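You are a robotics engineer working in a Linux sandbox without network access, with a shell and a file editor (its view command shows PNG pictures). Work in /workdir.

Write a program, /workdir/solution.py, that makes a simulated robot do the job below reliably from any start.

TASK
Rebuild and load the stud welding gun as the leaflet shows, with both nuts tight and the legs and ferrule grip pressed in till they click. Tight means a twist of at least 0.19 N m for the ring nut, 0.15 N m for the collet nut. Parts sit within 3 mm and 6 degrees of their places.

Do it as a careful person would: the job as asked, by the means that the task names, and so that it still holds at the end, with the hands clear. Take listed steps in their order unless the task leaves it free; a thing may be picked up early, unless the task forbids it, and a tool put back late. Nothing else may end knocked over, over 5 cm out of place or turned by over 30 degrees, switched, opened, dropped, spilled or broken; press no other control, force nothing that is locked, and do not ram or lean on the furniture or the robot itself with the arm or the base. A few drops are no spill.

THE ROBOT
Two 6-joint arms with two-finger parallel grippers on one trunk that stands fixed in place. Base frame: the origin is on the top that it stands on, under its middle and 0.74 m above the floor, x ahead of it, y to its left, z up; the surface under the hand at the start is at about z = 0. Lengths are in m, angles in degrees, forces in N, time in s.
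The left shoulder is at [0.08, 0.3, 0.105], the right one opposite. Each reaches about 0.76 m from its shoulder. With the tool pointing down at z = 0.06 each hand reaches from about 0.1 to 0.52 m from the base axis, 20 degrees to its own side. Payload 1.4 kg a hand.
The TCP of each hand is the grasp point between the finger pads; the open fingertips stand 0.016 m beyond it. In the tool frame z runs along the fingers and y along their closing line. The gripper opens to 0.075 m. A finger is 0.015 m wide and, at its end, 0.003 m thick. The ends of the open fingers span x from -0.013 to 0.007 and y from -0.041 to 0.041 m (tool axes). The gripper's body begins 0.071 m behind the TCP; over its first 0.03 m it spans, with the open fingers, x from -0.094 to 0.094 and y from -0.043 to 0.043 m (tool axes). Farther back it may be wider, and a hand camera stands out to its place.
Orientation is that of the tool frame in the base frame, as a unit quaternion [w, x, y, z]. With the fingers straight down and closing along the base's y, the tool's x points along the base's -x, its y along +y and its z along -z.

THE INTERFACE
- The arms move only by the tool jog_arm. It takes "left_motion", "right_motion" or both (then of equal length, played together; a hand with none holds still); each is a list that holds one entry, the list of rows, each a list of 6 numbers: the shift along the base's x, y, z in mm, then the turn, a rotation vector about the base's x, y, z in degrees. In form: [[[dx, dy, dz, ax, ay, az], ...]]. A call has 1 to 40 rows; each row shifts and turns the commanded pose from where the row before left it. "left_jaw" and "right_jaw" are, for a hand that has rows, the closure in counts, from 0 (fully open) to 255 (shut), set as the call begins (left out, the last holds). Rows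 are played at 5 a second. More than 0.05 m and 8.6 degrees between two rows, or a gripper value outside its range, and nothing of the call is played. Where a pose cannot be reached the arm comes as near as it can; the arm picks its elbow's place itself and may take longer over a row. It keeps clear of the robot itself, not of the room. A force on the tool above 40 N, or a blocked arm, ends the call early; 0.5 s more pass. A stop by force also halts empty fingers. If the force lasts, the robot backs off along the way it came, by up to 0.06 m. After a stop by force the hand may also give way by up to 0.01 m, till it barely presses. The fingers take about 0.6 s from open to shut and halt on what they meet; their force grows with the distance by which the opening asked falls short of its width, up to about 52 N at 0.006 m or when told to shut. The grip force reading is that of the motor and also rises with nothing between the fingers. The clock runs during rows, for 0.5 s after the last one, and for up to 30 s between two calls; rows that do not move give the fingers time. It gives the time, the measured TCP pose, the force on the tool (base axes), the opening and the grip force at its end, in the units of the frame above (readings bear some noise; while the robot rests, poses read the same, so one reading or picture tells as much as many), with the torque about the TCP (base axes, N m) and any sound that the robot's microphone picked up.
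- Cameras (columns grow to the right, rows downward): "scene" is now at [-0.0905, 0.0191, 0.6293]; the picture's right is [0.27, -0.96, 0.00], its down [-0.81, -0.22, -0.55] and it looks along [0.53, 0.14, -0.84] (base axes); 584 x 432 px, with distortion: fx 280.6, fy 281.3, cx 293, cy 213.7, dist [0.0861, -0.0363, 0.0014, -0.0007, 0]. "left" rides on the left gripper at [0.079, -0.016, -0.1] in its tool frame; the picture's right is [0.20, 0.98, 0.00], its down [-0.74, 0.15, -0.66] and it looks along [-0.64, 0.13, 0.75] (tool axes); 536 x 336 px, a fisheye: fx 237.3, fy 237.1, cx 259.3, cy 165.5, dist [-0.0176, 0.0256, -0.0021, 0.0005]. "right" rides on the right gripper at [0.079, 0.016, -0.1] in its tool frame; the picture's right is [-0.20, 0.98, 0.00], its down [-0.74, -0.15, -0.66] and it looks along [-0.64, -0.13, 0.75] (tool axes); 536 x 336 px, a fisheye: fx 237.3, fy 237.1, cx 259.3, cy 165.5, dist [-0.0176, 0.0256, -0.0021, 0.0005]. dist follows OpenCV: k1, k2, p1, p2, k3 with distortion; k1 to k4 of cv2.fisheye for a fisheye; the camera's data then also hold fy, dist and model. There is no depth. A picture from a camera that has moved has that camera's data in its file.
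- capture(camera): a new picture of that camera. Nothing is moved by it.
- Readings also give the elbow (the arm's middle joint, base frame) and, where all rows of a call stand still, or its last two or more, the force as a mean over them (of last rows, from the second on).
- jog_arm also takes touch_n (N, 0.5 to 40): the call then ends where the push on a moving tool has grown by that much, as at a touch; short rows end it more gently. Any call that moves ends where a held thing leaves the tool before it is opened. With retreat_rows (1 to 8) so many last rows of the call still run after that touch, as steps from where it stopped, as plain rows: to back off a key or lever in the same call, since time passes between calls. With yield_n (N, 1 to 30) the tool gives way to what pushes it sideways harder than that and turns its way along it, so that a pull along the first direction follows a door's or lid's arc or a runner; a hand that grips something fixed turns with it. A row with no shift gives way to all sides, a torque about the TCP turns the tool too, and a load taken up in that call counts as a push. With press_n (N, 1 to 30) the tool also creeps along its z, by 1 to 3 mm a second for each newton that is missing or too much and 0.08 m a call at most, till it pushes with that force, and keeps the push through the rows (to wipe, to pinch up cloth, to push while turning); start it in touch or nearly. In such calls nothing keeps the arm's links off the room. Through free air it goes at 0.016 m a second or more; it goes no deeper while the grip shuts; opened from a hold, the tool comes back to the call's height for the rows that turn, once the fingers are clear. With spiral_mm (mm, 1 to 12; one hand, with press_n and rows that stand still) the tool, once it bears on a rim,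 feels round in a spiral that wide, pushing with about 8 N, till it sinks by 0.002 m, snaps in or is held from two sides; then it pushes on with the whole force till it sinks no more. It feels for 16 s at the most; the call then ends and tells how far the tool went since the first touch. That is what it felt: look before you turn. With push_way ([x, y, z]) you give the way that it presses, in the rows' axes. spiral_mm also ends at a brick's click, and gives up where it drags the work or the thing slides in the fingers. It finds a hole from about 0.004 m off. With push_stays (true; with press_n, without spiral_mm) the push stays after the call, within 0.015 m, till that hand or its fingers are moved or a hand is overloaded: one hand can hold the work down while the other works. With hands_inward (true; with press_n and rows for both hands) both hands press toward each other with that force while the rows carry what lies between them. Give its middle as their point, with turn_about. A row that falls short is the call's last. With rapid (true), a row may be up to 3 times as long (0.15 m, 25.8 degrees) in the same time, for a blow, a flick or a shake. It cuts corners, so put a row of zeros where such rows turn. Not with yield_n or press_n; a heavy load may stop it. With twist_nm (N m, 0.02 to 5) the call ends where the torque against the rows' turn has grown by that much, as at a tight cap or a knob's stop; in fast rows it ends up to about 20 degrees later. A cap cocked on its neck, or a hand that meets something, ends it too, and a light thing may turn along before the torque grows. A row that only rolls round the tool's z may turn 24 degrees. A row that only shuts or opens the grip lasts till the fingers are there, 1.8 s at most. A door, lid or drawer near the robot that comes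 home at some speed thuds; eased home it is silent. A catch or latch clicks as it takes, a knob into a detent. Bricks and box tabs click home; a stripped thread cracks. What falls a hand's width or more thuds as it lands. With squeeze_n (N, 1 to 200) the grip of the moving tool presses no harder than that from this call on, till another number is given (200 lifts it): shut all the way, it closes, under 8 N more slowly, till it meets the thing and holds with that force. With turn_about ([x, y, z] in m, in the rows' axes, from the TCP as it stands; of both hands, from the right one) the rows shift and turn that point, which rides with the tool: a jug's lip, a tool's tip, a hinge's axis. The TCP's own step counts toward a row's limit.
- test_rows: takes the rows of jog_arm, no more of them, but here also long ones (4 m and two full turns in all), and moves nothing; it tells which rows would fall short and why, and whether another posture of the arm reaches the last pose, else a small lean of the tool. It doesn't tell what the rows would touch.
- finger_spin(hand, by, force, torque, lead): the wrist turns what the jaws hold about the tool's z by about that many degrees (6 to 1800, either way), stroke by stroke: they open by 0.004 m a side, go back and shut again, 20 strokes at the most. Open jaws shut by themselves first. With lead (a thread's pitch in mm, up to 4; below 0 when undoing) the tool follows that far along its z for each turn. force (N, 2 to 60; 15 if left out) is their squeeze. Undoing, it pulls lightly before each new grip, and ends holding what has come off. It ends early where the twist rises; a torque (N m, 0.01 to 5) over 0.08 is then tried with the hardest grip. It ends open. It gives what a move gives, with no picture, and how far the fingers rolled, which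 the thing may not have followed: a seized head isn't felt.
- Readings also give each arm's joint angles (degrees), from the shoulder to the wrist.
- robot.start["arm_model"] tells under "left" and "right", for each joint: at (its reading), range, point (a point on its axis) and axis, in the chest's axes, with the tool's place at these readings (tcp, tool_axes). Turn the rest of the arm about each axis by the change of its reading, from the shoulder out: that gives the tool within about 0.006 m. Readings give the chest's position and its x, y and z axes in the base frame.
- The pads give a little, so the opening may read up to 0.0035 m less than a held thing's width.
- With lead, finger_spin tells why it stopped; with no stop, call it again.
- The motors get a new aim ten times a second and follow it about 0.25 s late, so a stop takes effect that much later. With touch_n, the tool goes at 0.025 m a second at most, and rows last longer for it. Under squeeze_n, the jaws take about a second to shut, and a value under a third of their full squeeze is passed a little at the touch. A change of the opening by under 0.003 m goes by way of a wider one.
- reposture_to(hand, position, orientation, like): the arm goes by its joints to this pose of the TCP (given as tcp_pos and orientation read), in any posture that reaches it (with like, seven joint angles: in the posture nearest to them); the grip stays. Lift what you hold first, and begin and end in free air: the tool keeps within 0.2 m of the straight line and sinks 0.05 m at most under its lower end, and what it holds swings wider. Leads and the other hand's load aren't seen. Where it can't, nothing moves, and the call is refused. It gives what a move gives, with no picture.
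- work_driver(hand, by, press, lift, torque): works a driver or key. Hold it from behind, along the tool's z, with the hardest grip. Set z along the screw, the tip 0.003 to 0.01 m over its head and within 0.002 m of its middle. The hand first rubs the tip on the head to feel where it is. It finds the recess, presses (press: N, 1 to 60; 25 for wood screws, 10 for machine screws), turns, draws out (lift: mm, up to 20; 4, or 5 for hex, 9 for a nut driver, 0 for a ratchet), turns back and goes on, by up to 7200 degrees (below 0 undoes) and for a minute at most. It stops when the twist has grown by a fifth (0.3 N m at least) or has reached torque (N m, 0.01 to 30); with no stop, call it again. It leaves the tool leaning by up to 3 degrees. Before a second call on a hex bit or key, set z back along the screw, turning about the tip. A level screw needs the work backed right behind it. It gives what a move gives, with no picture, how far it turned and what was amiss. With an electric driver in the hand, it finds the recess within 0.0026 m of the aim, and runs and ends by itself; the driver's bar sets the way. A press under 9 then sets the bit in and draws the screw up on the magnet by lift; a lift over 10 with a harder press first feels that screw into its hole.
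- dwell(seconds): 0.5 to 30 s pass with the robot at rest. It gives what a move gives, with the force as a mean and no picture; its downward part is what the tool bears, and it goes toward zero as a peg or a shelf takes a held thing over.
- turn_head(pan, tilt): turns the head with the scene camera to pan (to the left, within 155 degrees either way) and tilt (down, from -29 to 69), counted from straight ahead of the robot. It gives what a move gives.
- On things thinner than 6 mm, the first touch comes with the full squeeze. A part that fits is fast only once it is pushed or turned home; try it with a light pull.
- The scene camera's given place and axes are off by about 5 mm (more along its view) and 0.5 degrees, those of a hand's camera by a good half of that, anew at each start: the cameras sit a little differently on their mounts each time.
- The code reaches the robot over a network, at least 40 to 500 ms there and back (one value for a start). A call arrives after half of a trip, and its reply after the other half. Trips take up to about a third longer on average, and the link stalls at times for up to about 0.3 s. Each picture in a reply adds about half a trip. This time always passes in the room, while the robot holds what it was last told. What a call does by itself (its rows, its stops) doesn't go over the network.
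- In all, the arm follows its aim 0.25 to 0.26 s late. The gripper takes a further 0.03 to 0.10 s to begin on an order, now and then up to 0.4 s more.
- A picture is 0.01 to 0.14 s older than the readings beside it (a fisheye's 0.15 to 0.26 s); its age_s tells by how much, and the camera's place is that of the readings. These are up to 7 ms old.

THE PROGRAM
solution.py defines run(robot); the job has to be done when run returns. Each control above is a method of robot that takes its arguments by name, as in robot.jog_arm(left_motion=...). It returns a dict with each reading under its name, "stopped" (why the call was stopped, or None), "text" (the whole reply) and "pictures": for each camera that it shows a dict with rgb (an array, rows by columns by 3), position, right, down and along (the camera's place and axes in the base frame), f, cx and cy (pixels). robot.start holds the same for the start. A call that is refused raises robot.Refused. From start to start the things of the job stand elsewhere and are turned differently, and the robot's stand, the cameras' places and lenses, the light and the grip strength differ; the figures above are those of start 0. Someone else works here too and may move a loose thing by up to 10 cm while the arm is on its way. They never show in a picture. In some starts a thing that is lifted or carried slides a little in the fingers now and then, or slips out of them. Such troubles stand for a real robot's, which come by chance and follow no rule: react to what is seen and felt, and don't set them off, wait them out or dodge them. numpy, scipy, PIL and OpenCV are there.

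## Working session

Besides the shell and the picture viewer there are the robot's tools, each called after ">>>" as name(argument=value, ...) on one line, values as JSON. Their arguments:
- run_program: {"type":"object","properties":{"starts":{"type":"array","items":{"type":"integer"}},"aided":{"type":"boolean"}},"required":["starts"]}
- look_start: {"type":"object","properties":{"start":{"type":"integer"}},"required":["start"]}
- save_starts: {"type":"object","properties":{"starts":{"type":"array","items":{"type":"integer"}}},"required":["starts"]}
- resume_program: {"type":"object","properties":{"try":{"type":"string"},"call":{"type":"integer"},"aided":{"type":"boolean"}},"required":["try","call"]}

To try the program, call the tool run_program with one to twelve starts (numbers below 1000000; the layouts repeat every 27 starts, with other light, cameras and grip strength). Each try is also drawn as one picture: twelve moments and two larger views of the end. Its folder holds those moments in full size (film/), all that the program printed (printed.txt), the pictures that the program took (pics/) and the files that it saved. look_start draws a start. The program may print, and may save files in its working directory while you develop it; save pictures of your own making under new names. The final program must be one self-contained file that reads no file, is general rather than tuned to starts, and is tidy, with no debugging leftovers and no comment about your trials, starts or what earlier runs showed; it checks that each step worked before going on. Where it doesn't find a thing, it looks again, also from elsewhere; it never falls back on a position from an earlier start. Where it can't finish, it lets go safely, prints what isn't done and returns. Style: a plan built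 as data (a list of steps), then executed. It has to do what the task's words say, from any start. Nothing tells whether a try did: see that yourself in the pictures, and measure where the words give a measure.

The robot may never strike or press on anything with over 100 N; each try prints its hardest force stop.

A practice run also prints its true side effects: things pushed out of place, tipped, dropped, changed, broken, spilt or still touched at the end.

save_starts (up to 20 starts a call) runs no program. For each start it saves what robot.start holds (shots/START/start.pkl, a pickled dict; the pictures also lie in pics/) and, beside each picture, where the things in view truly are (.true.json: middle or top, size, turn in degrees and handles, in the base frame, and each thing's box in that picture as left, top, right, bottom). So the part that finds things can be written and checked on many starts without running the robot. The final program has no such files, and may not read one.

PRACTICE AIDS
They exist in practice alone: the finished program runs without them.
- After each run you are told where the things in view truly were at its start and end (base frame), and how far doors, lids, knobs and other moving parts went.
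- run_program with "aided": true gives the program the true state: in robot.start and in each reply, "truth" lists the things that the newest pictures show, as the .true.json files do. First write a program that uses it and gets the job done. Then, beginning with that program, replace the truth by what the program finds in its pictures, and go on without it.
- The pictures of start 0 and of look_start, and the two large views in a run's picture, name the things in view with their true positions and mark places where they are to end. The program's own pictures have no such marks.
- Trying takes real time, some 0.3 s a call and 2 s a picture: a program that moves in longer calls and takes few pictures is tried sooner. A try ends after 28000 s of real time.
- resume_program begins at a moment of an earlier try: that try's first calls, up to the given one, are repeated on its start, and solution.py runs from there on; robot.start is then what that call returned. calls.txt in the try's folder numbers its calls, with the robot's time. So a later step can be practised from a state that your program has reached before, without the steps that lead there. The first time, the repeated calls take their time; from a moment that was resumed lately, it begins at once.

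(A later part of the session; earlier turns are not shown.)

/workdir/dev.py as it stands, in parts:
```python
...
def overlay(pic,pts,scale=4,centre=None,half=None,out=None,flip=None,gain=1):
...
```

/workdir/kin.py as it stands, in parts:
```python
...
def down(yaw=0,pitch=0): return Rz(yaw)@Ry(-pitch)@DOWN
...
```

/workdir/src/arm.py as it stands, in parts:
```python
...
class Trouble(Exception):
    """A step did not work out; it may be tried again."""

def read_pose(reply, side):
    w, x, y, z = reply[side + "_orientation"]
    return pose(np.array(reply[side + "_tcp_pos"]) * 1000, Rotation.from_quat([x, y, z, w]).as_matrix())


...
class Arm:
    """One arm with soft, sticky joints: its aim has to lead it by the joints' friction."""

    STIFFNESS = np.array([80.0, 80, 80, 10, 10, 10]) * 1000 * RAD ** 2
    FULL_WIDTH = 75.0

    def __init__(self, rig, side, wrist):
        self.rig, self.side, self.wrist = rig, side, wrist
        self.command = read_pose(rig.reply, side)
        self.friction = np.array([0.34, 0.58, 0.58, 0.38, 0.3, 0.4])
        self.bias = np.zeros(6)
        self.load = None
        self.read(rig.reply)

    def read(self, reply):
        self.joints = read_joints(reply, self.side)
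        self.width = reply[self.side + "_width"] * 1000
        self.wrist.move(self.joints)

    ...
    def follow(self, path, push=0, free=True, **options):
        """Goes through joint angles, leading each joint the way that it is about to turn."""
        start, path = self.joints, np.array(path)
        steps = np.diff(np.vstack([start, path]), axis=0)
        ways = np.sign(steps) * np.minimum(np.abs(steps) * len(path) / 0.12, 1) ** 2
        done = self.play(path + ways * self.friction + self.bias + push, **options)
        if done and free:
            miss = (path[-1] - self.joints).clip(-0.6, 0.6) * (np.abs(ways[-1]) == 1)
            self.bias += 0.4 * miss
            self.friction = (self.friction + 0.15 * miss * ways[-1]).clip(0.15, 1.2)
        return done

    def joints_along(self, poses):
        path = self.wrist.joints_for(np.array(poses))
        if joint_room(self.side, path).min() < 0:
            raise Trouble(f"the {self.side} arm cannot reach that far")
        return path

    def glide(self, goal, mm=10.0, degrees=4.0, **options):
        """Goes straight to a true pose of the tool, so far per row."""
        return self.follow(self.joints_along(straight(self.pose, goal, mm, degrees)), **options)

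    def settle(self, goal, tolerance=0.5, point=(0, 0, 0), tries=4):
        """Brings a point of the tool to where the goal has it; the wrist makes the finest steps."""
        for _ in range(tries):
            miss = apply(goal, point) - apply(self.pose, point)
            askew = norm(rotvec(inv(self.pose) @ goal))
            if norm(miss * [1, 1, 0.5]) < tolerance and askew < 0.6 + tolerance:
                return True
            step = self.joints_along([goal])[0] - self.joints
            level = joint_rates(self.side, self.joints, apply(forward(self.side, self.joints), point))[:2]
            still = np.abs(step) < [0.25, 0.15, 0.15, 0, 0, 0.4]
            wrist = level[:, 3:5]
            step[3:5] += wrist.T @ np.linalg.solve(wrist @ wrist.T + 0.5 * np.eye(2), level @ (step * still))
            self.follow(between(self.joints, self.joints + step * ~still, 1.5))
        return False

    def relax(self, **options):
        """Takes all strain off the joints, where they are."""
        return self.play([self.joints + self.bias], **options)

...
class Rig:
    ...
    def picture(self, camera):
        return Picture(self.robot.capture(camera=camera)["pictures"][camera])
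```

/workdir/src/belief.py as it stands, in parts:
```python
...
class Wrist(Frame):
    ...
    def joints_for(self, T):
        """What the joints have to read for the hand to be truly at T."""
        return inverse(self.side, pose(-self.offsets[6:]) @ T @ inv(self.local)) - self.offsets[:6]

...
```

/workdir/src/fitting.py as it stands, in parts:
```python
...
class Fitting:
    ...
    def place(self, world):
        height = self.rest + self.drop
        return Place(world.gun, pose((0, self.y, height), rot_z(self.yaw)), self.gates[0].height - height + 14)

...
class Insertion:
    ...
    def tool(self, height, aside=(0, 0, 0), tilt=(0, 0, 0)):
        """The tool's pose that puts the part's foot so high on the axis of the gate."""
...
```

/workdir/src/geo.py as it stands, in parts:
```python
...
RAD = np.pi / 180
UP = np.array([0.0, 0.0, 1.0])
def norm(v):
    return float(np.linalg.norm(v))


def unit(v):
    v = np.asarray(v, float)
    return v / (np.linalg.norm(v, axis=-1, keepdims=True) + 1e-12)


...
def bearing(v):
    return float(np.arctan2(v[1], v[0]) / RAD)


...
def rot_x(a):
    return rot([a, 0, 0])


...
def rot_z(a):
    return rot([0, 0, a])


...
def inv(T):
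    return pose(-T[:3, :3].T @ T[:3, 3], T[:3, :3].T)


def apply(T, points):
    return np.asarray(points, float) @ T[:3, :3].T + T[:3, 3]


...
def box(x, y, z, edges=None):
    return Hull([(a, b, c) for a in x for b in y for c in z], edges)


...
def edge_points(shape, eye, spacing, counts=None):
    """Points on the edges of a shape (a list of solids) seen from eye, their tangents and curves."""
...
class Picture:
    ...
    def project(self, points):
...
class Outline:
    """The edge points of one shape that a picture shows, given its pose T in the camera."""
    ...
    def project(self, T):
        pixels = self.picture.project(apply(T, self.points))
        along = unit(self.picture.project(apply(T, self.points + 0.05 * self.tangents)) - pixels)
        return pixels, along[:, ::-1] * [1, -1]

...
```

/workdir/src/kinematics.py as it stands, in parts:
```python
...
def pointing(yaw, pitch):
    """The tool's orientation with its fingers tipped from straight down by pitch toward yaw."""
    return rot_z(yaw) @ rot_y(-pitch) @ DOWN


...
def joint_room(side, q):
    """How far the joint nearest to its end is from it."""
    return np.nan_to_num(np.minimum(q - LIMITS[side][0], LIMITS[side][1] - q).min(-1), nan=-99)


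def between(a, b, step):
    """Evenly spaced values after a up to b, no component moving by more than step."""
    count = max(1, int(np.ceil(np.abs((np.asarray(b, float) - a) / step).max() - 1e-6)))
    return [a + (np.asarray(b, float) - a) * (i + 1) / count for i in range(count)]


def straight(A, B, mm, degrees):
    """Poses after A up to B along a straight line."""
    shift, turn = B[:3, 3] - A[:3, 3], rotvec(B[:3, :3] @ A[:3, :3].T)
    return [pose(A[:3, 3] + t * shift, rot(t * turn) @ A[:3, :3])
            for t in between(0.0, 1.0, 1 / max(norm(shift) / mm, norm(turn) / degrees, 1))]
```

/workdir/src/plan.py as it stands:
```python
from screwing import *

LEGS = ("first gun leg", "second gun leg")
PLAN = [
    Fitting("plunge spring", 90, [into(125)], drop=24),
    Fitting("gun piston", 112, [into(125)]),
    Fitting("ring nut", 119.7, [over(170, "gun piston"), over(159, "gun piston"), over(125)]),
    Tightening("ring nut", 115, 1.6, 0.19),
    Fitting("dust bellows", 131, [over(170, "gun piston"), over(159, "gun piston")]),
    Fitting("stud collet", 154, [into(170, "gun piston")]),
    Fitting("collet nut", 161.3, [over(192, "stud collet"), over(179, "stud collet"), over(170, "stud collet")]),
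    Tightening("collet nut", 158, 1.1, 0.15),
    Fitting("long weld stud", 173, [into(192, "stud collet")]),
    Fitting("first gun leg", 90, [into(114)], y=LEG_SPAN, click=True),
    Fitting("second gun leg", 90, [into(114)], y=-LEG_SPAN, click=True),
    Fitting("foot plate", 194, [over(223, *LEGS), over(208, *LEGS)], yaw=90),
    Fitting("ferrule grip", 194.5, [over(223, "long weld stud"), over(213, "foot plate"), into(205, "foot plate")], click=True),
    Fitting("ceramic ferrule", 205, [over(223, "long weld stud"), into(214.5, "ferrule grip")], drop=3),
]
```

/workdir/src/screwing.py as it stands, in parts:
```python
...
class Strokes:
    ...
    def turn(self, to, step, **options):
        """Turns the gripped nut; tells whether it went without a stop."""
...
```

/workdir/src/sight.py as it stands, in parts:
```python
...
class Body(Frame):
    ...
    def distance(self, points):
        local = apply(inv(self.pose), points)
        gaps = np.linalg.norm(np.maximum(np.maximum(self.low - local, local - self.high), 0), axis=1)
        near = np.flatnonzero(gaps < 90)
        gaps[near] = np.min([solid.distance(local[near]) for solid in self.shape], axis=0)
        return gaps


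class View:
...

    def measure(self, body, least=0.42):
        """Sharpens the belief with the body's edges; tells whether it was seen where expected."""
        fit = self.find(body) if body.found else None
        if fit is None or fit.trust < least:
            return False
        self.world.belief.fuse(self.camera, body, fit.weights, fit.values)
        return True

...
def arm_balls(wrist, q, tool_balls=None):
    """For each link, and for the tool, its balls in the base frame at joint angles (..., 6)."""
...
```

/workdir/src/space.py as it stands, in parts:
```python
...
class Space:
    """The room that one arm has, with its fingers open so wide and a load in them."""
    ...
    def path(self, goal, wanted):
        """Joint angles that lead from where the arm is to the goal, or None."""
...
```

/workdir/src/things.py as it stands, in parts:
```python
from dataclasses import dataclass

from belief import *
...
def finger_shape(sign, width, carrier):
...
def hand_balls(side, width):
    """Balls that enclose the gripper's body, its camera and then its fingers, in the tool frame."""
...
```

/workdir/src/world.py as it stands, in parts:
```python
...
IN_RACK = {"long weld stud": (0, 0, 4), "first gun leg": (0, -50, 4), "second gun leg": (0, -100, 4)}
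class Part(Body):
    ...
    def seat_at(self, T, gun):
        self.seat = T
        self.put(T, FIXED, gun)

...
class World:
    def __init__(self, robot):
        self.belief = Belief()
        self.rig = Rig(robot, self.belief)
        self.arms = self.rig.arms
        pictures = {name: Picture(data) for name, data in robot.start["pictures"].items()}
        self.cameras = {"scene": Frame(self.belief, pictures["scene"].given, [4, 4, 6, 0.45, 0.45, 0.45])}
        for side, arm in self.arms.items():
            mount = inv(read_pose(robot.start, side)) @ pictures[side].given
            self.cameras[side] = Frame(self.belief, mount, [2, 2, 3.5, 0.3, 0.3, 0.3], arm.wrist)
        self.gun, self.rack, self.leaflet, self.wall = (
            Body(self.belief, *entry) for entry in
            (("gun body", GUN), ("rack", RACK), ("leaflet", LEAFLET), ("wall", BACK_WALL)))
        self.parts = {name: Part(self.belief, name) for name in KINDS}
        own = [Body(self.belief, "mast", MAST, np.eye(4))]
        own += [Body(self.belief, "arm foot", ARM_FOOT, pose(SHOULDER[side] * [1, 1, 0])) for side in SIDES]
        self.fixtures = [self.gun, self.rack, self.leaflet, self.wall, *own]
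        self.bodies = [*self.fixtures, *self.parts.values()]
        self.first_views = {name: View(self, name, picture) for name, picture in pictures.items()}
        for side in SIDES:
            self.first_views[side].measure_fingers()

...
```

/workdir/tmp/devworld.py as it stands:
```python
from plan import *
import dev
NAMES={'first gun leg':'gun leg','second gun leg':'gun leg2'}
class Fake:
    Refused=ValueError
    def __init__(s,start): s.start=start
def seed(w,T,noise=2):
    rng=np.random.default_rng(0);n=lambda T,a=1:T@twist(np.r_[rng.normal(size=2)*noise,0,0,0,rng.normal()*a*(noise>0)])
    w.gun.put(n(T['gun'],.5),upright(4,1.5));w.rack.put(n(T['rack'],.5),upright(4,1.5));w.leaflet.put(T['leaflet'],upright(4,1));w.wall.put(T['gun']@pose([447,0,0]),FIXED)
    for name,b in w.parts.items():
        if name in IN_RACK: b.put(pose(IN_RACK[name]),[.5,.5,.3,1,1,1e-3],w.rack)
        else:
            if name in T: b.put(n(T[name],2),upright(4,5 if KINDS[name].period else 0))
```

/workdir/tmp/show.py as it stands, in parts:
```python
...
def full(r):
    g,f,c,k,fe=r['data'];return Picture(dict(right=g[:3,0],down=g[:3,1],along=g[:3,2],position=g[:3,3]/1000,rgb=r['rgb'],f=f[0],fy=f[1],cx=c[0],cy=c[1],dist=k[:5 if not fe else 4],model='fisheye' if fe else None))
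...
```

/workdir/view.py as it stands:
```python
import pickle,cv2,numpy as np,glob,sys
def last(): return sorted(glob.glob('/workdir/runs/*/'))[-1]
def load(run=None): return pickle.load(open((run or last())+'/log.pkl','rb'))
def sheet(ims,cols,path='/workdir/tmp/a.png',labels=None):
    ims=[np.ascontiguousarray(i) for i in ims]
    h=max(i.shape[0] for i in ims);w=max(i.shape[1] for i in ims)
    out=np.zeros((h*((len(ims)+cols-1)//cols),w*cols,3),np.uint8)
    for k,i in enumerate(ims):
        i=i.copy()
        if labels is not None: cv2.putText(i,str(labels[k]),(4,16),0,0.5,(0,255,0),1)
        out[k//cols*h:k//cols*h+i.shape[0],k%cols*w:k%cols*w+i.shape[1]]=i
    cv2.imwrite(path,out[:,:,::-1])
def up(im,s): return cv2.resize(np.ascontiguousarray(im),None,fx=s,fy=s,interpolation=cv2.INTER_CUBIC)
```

```bash
cd /workdir && cp -r src tmp/src_v1 && ./py - <<'E'
import re
def sub(f,a,b):
    s=open(f).read();assert s.count(a)==1,(f,a,s.count(a));open(f,'w').write(s.replace(a,b))
sub('src/arm.py','''        if done and free:
            miss''','''        if done and free and np.abs(path[-1] - self.joints).max() > self.BLOCKED:
            self.relax()
            return False
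        if done and free:
            miss''')
sub('src/arm.py','''    FULL_WIDTH = 75.0
''','''    FULL_WIDTH = 75.0
    BLOCKED = 1.9
''')
sub('src/arm.py','''        """Goes through joint angles, leading each joint the way that it is about to turn."""''','''        """Goes through joint angles, leading each joint the way that it is about to turn.

        A free move is to touch nothing; it fails where the joints end far from their goal."""''')
sub('src/arm.py','''    def joints_along(self, poses):''','''    def must_follow(self, path, **options):
        if not self.follow(path, **options):
            raise Trouble(f"the {self.side} arm was stopped")

    def joints_along(self, poses):''')
sub('src/arm.py','''        return self.follow(self.joints_along(straight(self.pose, goal, mm, degrees)), **options)''','''        self.must_follow(self.joints_along(straight(self.pose, goal, mm, degrees)), **options)''')
sub('src/arm.py','''            self.follow(between(self.joints, self.joints + step * ~still, 1.5))''','''            self.must_follow(between(self.joints, self.joints + step * ~still, 1.5))''')
sub('src/arm.py','''def read_pose(''','''@contextmanager
def undone_by(undo):
    """Gets the hand out of the way before a trouble is passed on."""
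    try:
        yield
    except Trouble:
        with suppress(Trouble):
            undo()
        raise


def read_pose(''')
sub('src/things.py','from dataclasses import dataclass\n','from contextlib import contextmanager, suppress\nfrom dataclasses import dataclass\n')
sub('src/sight.py','least=0.42','least=0.33')
sub('src/world.py','''        self.first_views =''','''        self.setbacks = 0
        self.first_views =''')
E
cat > src/grasps.py <<'E'
from world import *

# ---------------------------------------------------------------- choosing how to hold a part


def holding(tip, yaw, pitch):
    """The tool's pose in the frame of a part whose foot lies tip below the fingertips."""
    R = pointing(yaw, pitch)
    on_axis = R @ (1 + 2.5 * np.clip(pitch / 22, -1, 1), 0, 15.6 - max(pitch - 30, 0) * 0.12)
    lowest = min((R @ (x, 0, 15.6))[2] for x in (-4.5, 7.5))
    return pose((-on_axis[0], -on_axis[1], tip - lowest), R)


def grasps_of(kind):
    """The poses of the tool in a part's frame that may hold it, and what each costs."""
    yaws = {0: [0], 90: np.arange(0, 90, 15), 180: np.arange(-30, 31, 10)}[kind.period]
    found = [(holding(tip, yaw, pitch), 4 * i + (yaw / 25) ** 2 * (kind.period == 180))
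             for i, tip in enumerate(kind.tips) for yaw in yaws for pitch in range(0, 61, 5)]
    return tuple(np.array(column) for column in zip(*found))


def spins(kind, T):
    """The poses that are the same as T for a part of this kind."""
    return np.array([T @ pose(R=rot_z(a)) for a in np.arange(0, 360, kind.period or 10)])


def posture_costs(space, tools, rise=0, draw=0, spare=2.5):
    """What it costs to have the hand on the way to each tool pose, from rise above and draw behind it."""
    side, shares = space.arm.side, np.linspace(0, 1, 5 if rise else 1)
    ways = tools.reshape(-1, 1, 4, 4).repeat(len(shares), 1)
    across, along = ways[:, 0, :3, 1], ways[:, 0, :3, 2]
    ways[..., :3, 3] += shares[:, None] * (rise * UP - draw * along)[:, None]
    q = space.arm.wrist.joints_for(ways)
    ahead = np.cross(across, UP)
    pitch = np.arctan2((along * ahead).sum(1), -along[:, 2]) / RAD
    outward = unit((ways[:, 0, :3, 3] - SHOULDER[side]) * [1, 1, 0])
    yaw = np.arccos((unit(ahead) * outward).sum(1).clip(-1, 1)) / RAD
    stretch = np.nan_to_num(-q[..., 2].min(1) - 35).clip(0)
    room = joint_room(side, q).min(1)
    costs = (((pitch - 10) / 20) ** 2 + (yaw / 45) ** 2 + (across[:, 2] / 0.15) ** 2 + (stretch / 8) ** 2
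             + ((9 - room).clip(0) / 2.2) ** 2)
    costs[(room < spare) | (stretch > 34 - 2 * spare) | (costs > 65 - 8 * spare)] = np.inf
    reached = np.flatnonzero(np.isfinite(costs))
    for start in range(0, len(reached), 60):
        i = reached[start:start + 60]
        fine, rest, lowest = (gap.reshape(len(i), -1) for gap in space.gaps(q[i].reshape(-1, 6)))
        fine, rest = (fine - 3 * shares).min(1), rest.min(1)
        clear = (fine > 0.4 * spare - 0.5) & (rest > 2 * spare) & (lowest.min(1) > spare - 2.5)
        costs[i] += np.where(clear, 40 / (fine + 2).clip(1) + 120 / (rest + 2).clip(1), np.inf)
    return costs.reshape(tools.shape[:-2])


@dataclass
class Place:
    """A pose of a part in a frame (None is the table); the hand comes from rise above and draw behind."""
    frame: Body
    local: np.ndarray
    rise: float = 8
    draw: float = 42

    @property
    def pose(self):
        return self.local if self.frame is None else self.frame.pose @ self.local

    def way_out(self, tool):
        return self.rise * UP - self.draw * tool[:3, 2]


def present_place(part):
    """Where a part is; from the rack or the gun it has to be drawn straight up."""
    if part.parent is None:
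        return Place(None, part.pose)
    return Place(None, part.pose, part.kind.height - part.kind.tips[0] + 25, 0)


def hold_costs(world, part, arm, place, grasps, opening, spare=2.5):
    """For each grasp the cost of holding the part at the place, and the best of its equal poses there."""
    space = Space(world, arm, part.kind.width + opening, ignore=[part], alone=True)
    poses = spins(part.kind, place.pose)
    costs = posture_costs(space, poses[:, None] @ grasps, place.rise, place.draw, spare)
    return costs.min(0), poses[costs.argmin(0)]


def free_spots(world, part):
    """A few places on the table, clear of all other things, where the part can be put down."""
    grid = np.array([(x, y, 0.0) for x in range(140, 441, 30) for y in range(-300, 301, 30)])
    gaps = np.min([body.distance(grid + 5 * UP) for body in world.bodies if body.found and body is not part], 0)
    worth = np.minimum(gaps - part.radius, 80) - np.linalg.norm(grid - (240, 0, 0), axis=1) / 8
    worth[gaps < part.radius + 25] = -np.inf
    spots = []
    while len(spots) < 4 and np.isfinite(worth.max()):
        spots.append(grid[worth.argmax()])
        worth[np.linalg.norm(grid - spots[-1], axis=1) < 110] = -np.inf
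    yaws = range(0, 180, 45) if part.kind.period == 180 else [0]
    return [Place(None, pose(spot, rot_z(yaw))) for spot in spots for yaw in yaws]


@dataclass
class Move:
    """One carry of a part: with which arm, from which pose of the tool to which, and to what place."""
    cost: float
    arm: Arm
    tool: np.ndarray
    end: np.ndarray
    place: Place


def next_move(world, part, seat):
    """The first move of the best route to the seat: straight there, or by way of a free spot."""
    grasps, base = grasps_of(part.kind)

    def options(place, opening, spare):
        return {arm: hold_costs(world, part, arm, place, grasps, opening, spare) for arm in world.arms.values()}

    def carry(here, there, place):
        moves = []
        for arm, (costs, poses) in here.items():
            total = costs + there[arm][0] + base
            best = int(total.argmin())
            moves.append(Move(total[best], arm, poses[best] @ grasps[best], there[arm][1][best] @ grasps[best], place))
        return min(moves, key=lambda move: move.cost)

    for spare in (2.5, 1):
        start, end = options(present_place(part), 4 + 3 * spare, spare), options(seat, 7, spare)
        best = carry(start, end, seat)
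        for stop in free_spots(world, part) if best.cost > 32 and part.name not in IN_RACK else ():
            midway = options(stop, 12, 2.5)
            move = carry(start, midway, stop)
            move.cost += carry(midway, end, seat).cost + 8
            best = min(best, move, key=lambda move: move.cost)
        if np.isfinite(best.cost):
            return best
    raise Trouble(f"no arm can bring the {part.name} to its place")
E
cat > tmp/plans.py <<'E'
from dev import *
from devworld import *
import time
Ls=pickle.load(open('/workdir/tmp/layouts.pkl','rb'))
def desc(T):
    ahead=np.cross(T[:3,1],UP);return 'y%d p%d'%(bearing(ahead),np.arctan2(T[:3,2]@ahead,-T[2,2])/RAD)
for s in map(int,sys.argv[1:]) if len(sys.argv)>1 else range(27):
    w=World(Fake(start(s)));seed(w,Ls[s],0);o=[];t=time.time()
    for st in PLAN:
        p=w.parts[st.name]
        if isinstance(st,Fitting):
            pl=st.place(w)
            if p.found:
                try:
                    m=next_move(w,p,pl);o.append('%s:%s%d%s'%(st.name.split()[-1][:4],m.arm.side[0],m.cost,'' if m.place is pl else '*'))
                    if len(sys.argv)>1: print(st.name,m.arm.side,round(m.cost),desc(m.tool),desc(m.end),m.place.pose[:3,3].round())
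                except Trouble: o.append(st.name+':NONE')
            p.seat_at(pose((0,st.y,st.rest),rot_z(st.yaw)),w.gun)
        else: p.seat_at(pose((0,0,st.rest)),w.gun)
    print(s,' '.join(o),'%.0fs'%(time.time()-t),flush=True)
E
./py tmp/plans.py
```

```text
0 spri:l18 pist:l8 nut:l10 bell:l12 coll:l13 nut:l14 stud:l14 leg:l15 leg:r13 plat:r25 grip:l20 ferr:l19 3s
1 spri:l16 pist:l7 nut:r13 bell:l12 coll:l14 nut:r11 stud:r16 leg:r20 leg:r12 plat:l12 grip:r22 ferr:r19 3s
2 spri:r18 pist:l20 nut:l13 bell:r16 coll:l21 nut:r20 stud:r16 leg:r20 leg:r12 plat:l13 grip:r17 ferr:r20 3s
3 spri:l24 pist:l7 nut:l10 bell:l12 coll:l13 nut:l11 stud:l15 leg:l17 leg:l14 plat:l33* grip:l22 ferr:l21 4s
4 spri:l25 pist:l5 nut:l11 bell:l11 coll:l11 nut:l12 stud:l15 leg:l17 leg:l14 plat:l18 grip:l20 ferr:l19 3s
5 spri:l23 pist:l7 nut:l20 bell:l14 coll:l13 nut:l10 stud:l15 leg:l17 leg:l14 plat:l27 grip:l20 ferr:l18 3s
6 spri:l18 pist:l7 nut:l11 bell:l13 coll:l12 nut:l13 stud:l14 leg:l18 leg:r12 plat:r27 grip:l16 ferr:l22 3s
7 spri:l17 pist:l6 nut:r13 bell:l15 coll:l11 nut:l12 stud:l14 leg:l17 leg:r12 plat:l18 grip:r23 ferr:l20 3s
8 spri:r24 pist:l6 nut:l11 bell:l16 coll:r12 nut:l12 stud:l15 leg:l21 leg:r12 plat:r15 grip:r21 ferr:r22 3s
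9 spri:l18 pist:l14 nut:l21 bell:l12 coll:r20 nut:l12 stud:l14 leg:l15 leg:r13 plat:r32* grip:l23 ferr:l20 4s
10 spri:l21 pist:l11 nut:r14 bell:l11 coll:l12 nut:l15 stud:l14 leg:l17 leg:r12 plat:l21 grip:r22 ferr:l18 3s
11 spri:l18 pist:l7 nut:r16 bell:l16 coll:l16 nut:l11 stud:l14 leg:l16 leg:r12 plat:r27 grip:l17 ferr:l18 3s
12 spri:l17 pist:l6 nut:l11 bell:l10 coll:r19 nut:l13 stud:l14 leg:l15 leg:r13 plat:r25 grip:l19 ferr:l26 3s
13 spri:l20 pist:l6 nut:l11 bell:l11 coll:l12 nut:l13 stud:l14 leg:l15 leg:r13 plat:r25 grip:l16 ferr:l21 3s
14 spri:l18 pist:l9 nut:l13 bell:l11 coll:l12 nut:l11 stud:l14 leg:l17 leg:r12 plat:l18 grip:r21 ferr:l17 3s
15 spri:l27 nut:l11 bell:l11 coll:l14 nut:l11 stud:l14 leg:l15 leg:r13 plat:r25 grip:r28 ferr:l20 3s
16 spri:r18 pist:r10 nut:r14 bell:l24 coll:r21 nut:r14 stud:r15 leg:r18 leg:r13 plat:r21 grip:r20 ferr:l28 3s
17 spri:r17 pist:l6 nut:l11 bell:l12 coll:r13 nut:l18 stud:r16 leg:r20 leg:r12 plat:r12 grip:r18 ferr:r19 3s
18 spri:l15 pist:l9 nut:l16 bell:l11 coll:l11 nut:l10 stud:l14 leg:l17 leg:r12 plat:r28 grip:l16 ferr:r24 3s
19 spri:r21 pist:l7 nut:l12 bell:r17 coll:l15 nut:l10 stud:l14 leg:l18 leg:r12 plat:l13 grip:l16 ferr:l23 3s
20 plunge spring:NONE pist:r19 nut:l11 bell:l17 coll:l12 nut:l11 stud:l14 leg:l17 leg:r12 plat:r19 grip:l22 ferr:l24 5s
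21 spri:r20 pist:l11 nut:l14 bell:r15 coll:r12 nut:l21 stud:l14 leg:r16 leg:r13 plat:r27* grip:l16 ferr:r25 4s
22 spri:l18 pist:l6 nut:l13 bell:l13 coll:r15 nut:l11 stud:l14 leg:l18 leg:r12 plat:r18 grip:l16 ferr:l18 3s
23 spri:l19 pist:l6 nut:l16 bell:l11 coll:l17 nut:l11 stud:l14 leg:l17 leg:r12 plat:r20 grip:l22 ferr:r27 3s
24 spri:l18 pist:l7 nut:l15 bell:l16 coll:l17 nut:l21 stud:l14 leg:l16 leg:r12 plat:r23 grip:l17 ferr:r22 3s
25 spri:l20 pist:l10 nut:l26 bell:l12 coll:r14 nut:l12 stud:l14 leg:l18 leg:r13 plat:l27 grip:r20 ferr:l33 4s
26 spri:l21 pist:l10 nut:l11 bell:r16 coll:r27 nut:r12 stud:l14 leg:l19 leg:r13 plat:r13 grip:l16 ferr:r20 3s
```

```bash
cd /workdir && cat > tmp/t.py <<'E'
from dev import *
from devworld import *
Ls=pickle.load(open('/workdir/tmp/layouts.pkl','rb'))
s=20;w=World(Fake(start(s)));seed(w,Ls[s],0)
print(w.leaflet.pose[:3,3],bearing(w.leaflet.pose[:,0]),apply(w.leaflet.pose,LEAFLET[0].corners).round())
ims=[]
for k,v in w.first_views.items():
    T=inv(v.camera.pose)@w.leaflet.pose;o=Outline(v.picture,LEAFLET,T)
    ims.append(overlay(v.picture,[o.project(T)[0]] if len(o) else [],centre=v.picture.size/2,half=(280,200),out=840))
sheet(ims,2)
p=w.parts['plunge spring']
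for arm in w.arms.values():
  for op in (6,):
    sp=Space(w,arm,17.3+op,ignore=[p],alone=True)
    R=[]
    for yaw in range(0,360,10):
        for pitch in range(-30,61,10):
          for roll in (-20,-10,0,10,20):
            T=p.pose@holding(12,yaw,pitch);T=T@pose(R=rot_x(roll));q=arm.wrist.joints_for(T)
            if joint_room(arm.side,q)>1:
                f,r,l=sp.gaps(q[None]);R.append((min(f[0],r[0]),yaw,pitch,roll,f[0],r[0]))
    R.sort(reverse=True);print(arm.side);print(np.array([r for r in R if r[3]==0][:4]));print(np.array(R[:6]))
E
./py tmp/t.py
```

```text
[505. 396.   0.] -99.0 [[444. 619.   4.]
 [592. 595. 265.]
 [447. 618.   0.]
 [634. 589.   0.]
 [596. 595. 262.]
 [378. 203.   4.]
 [526. 179. 265.]
 [381. 202.   0.]
 [568. 173.   0.]
 [530. 179. 262.]]
left
[[ -2.78 340.     0.     0.    -0.43  -2.78]
 [ -3.64  70.    30.     0.    -3.64   2.93]
 [ -4.28 270.    10.     0.    -4.28   3.86]
 [ -4.35 330.     0.     0.    -4.35  -2.1 ]]
[[ -1.92 260.    20.   -20.    -1.92  -1.6 ]
 [ -2.57 260.    10.   -10.    -2.57   3.2 ]
 [ -2.65 270.    20.   -20.    -2.65   1.22]
 [ -2.78 340.     0.     0.    -0.43  -2.78]
 [ -3.36 280.    20.   -10.    -1.88  -3.36]
 [ -3.64  70.    30.     0.    -3.64   2.93]]
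right
[[ -4.41  60.    30.     0.    -4.41   1.99]
 [ -8.07 340.    50.     0.     2.88  -8.07]
 [ -8.6   50.    30.     0.    -5.64  -8.6 ]
 [ -9.64  60.    40.     0.    -9.64  -4.75]]
[[ -4.24  70.    30.    10.    -4.24  -1.43]
 [ -4.41  60.    30.     0.    -4.41   1.99]
 [ -4.91 310.    40.   -20.    -0.63  -4.91]
 [ -5.43  80.    30.    10.    -5.43  -1.43]
 [ -5.95  60.    30.    10.    -3.86  -5.95]
 [ -6.27 100.    20.    20.    -5.81  -6.27]]
```

View /workdir/tmp/a.png

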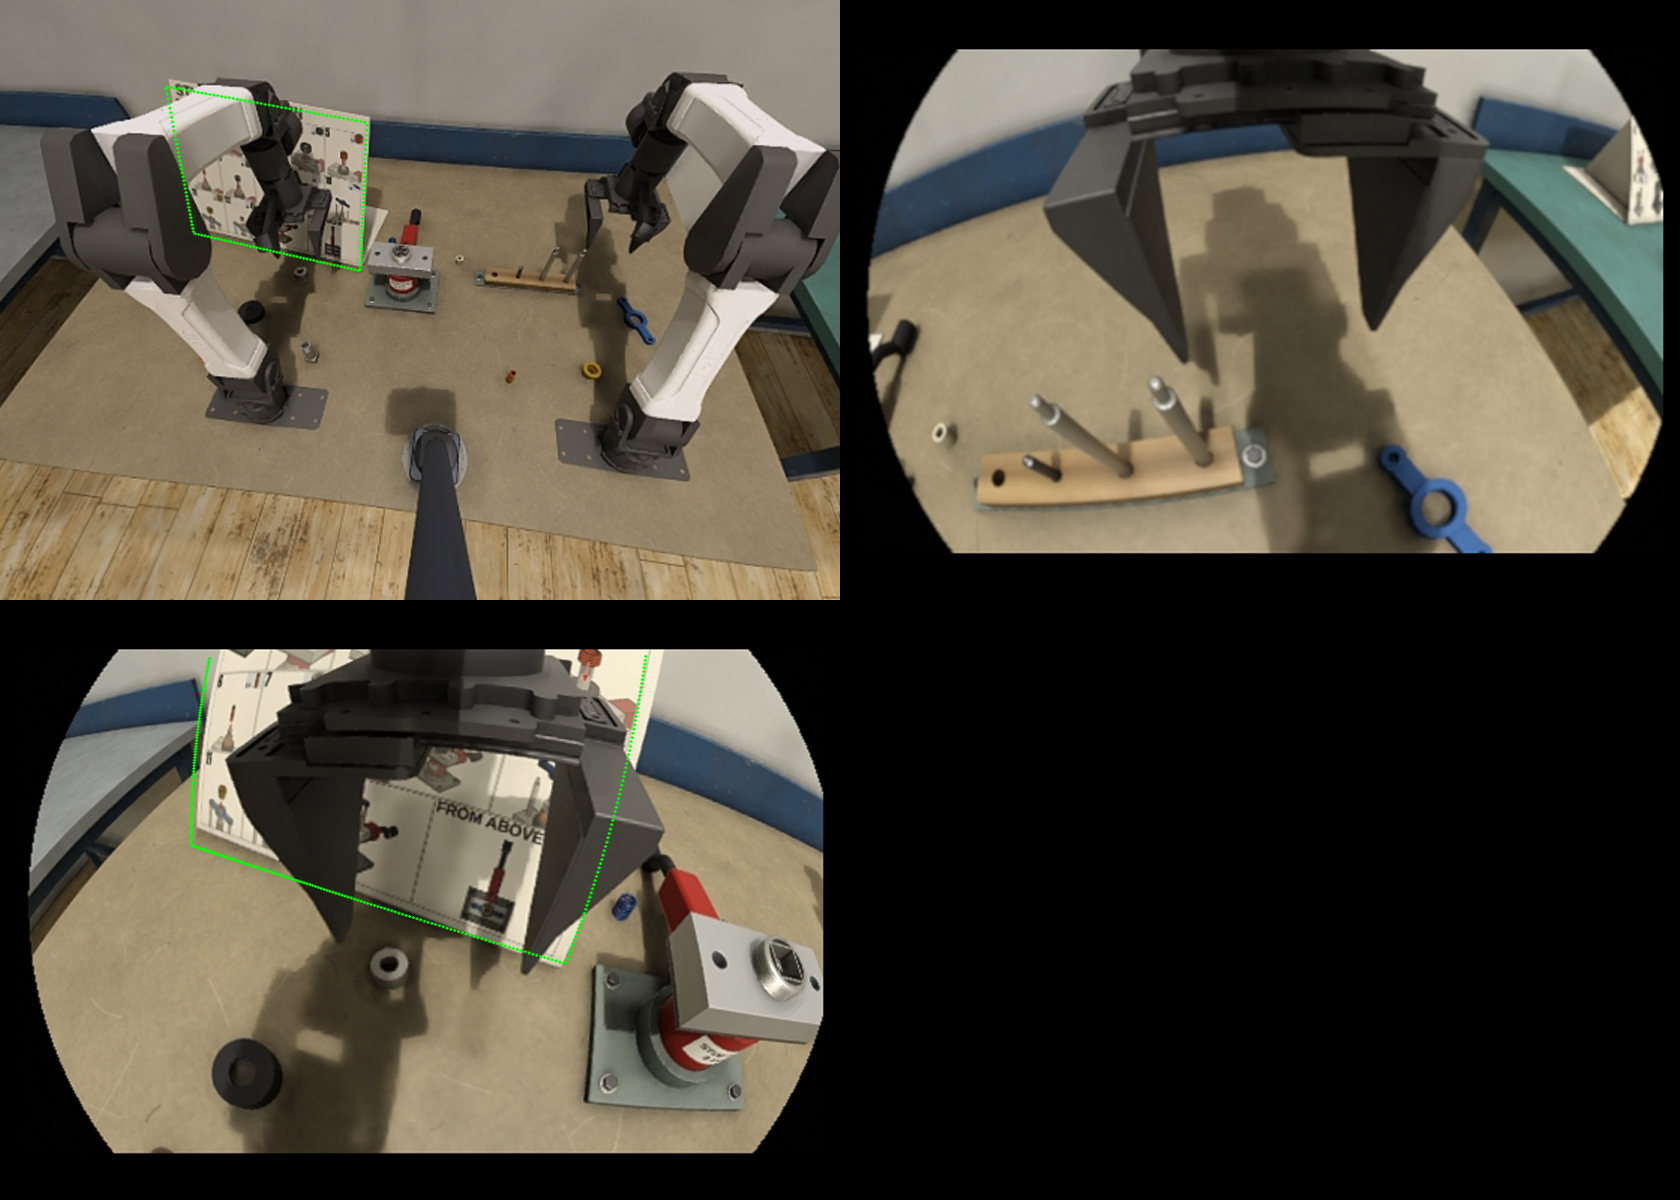

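```bash
cd /workdir && cat > tmp/t.py <<'E'
from dev import *
from devworld import *
Ls=pickle.load(open('/workdir/tmp/layouts.pkl','rb'))
s=20;w=World(Fake(start(s)));seed(w,Ls[s],0)
p=w.parts['plunge spring'];arm=w.arms['left']
for yaw in (320,330,335,340,345,350,0):
    o=[]
    for pitch in (0,5,10,15,20,30,40):
        T=p.pose@pose(R=rot_z(-bearing(p.pose[:,0])))@holding(12,yaw,pitch);q=arm.wrist.joints_for(T)
        G=arm_balls(arm.wrist,q,hand_balls('left',24));B=np.concatenate(G[3:]);n=len(B)-len(G[-1])
        t=''
        for b in (w.gun,w.leaflet):
            d=b.distance(B[:,:3])-B[:,3];t+='%s%4.0f(%2d) '%(b.name[0],d.min(),d.argmin()-n)
        o.append(t)
    print(yaw,'| '.join(o))
E
./py tmp/t.py; ls pics | head -30; cat tmp/selfc2.py | head -20
```

```text
320 g -11(21) l   7( 5) | g  -8(21) l   3( 5) | g  -6(21) l  -2( 5) | g  -4(21) l  -6( 5) | g  -3(21) l -11( 5) | g   3(21) l -20( 5) | g   8(21) l -17( 3) 
330 g  -7(21) l   3( 5) | g  -8(21) l   0( 5) | g  -5(21) l  -3( 5) | g  -4(21) l  -6( 5) | g  -2(21) l  -9( 5) | g  -3( 6) l -16( 5) | g   6( 4) l -13( 3) 
335 g  -6(21) l   2( 5) | g  -9( 8) l  -1( 5) | g -11( 8) l  -3( 5) | g  -7( 8) l  -6( 5) | g  -4( 8) l  -8( 5) | g  -3( 6) l -13( 5) | g  -3( 6) l -11( 3) 
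340 g  -4(21) l  -0( 5) | g  -9( 8) l  -2( 5) | g -17( 8) l  -3( 5) | g -16( 8) l  -5( 5) | g -14( 8) l  -7( 5) | g  -9( 8) l -10( 5) | g -12( 6) l  -9( 3) 
345 g  -2(21) l  -2( 5) | g  -9( 8) l  -3( 5) | g -17( 8) l  -3( 5) | g -25( 8) l  -4( 5) | g -24( 8) l  -5( 5) | g -17( 7) l  -7( 5) | g -19( 6) l  -7( 3) 
350 g  -2( 8) l  -3( 5) | g  -9( 8) l  -3( 5) | g -17( 8) l  -3( 5) | g -25( 8) l  -4( 5) | g -34( 8) l  -4( 5) | g -20( 7) l  -4( 5) | g -19( 6) l  -4( 3) 
0 g  -2( 8) l -14( 1) | g  -9( 8) l -13( 1) | g -17( 8) l -12( 1) | g -25( 8) l -10( 1) | g -34( 8) l  -8( 1) | g -24( 8) l  -5( 1) | g -21( 8) l  -1( 1) 
from things import *
import pickle,re,collections
np.set_printoptions(precision=0,suppress=True,linewidth=170)
out=pickle.load(open('runs/025_start1/self.pkl','rb'))
def balls(side,q):
    P=link_poses(side,q);B=[np.array(b,float) for b in LINK_BALLS]+[hand_balls(side,75)]
    B=[np.c_[apply(P[i],b[:,:3]),b[:,3]] for i,b in enumerate(B)]
    return dict(upper=np.concatenate(B[:2]),fore=B[2],wrist=np.concatenate(B[3:6]),body=B[6][:6],cam=B[6][6:9],fing=B[6][9:])
def gap(a,b): return (np.linalg.norm(a[:,None,:3]-b[:,:3],axis=2)-a[:,None,3]-b[:,3]).min()
res=collections.defaultdict(list)
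for qs,qr,ar,t in out:
    m=re.search(r'\(row (\d+): the arm would meet the other',t);O=balls('right',qr)
    if m and int(m[1])>1:
        B=balls('left',qs[int(m[1])-2]);g={(a,b):gap(B[a],O[b]) for a in B for b in O};k=min(g,key=g.get);res[tuple(sorted(k))].append(g[k])
for k,v in res.items(): print(k,np.sort(v))
```

```bash
cd /workdir && cat > tmp/t.py <<'E'
from dev import *
from devworld import *
from show import full
ims=[]
def add(run,i,side):
    r=load(run)[i];p=full(r);T=inv(r['camT'])@r['wrists'][side]
    sh=[*finger_shape(1 if side=='left' else -1,r['width'][side],True),*finger_shape(-1 if side=='left' else 1,r['width'][side],False),box((-94,8),(-43,43),(-101,-71))]
    P=edge_points(sh,inv(T)[:3,3],3)[0];u=p.project(apply(T,P));c=p.project(apply(T,[-10,0,-70]))
    ims.append(overlay(p,[u],centre=c,half=(90,85),out=620,gain=1.7))
    ims.append(overlay(p,[],centre=c,half=(90,85),out=620,gain=1.7))
for run in ('runs/028_start12','runs/028_start6'):
    L=load(run);print([(i,r['tag'][:6]) for i,r in enumerate(L) if r['cam']=='right'])
add('runs/028_start12',9,'left');add('runs/028_start21',14,'left');add('runs/028_start25',25,'left')
sheet(ims[::2]+ims[1::2],3)
E
./py tmp/t.py
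```

```text
[(1, ''), (8, 'plunge'), (10, 'plunge'), (16, 'gun pi'), (18, 'gun pi'), (24, 'ring n'), (26, 'ring n'), (39, 'dust b'), (41, 'dust b'), (47, 'stud c'), (49, 'stud c'), (56, 'collet'), (58, 'collet'), (60, 'collet'), (63, 'collet')]
[(1, ''), (8, 'plunge'), (10, 'plunge'), (17, 'gun pi'), (19, 'gun pi'), (26, 'ring n'), (28, 'ring n'), (31, 'ring n')]
```

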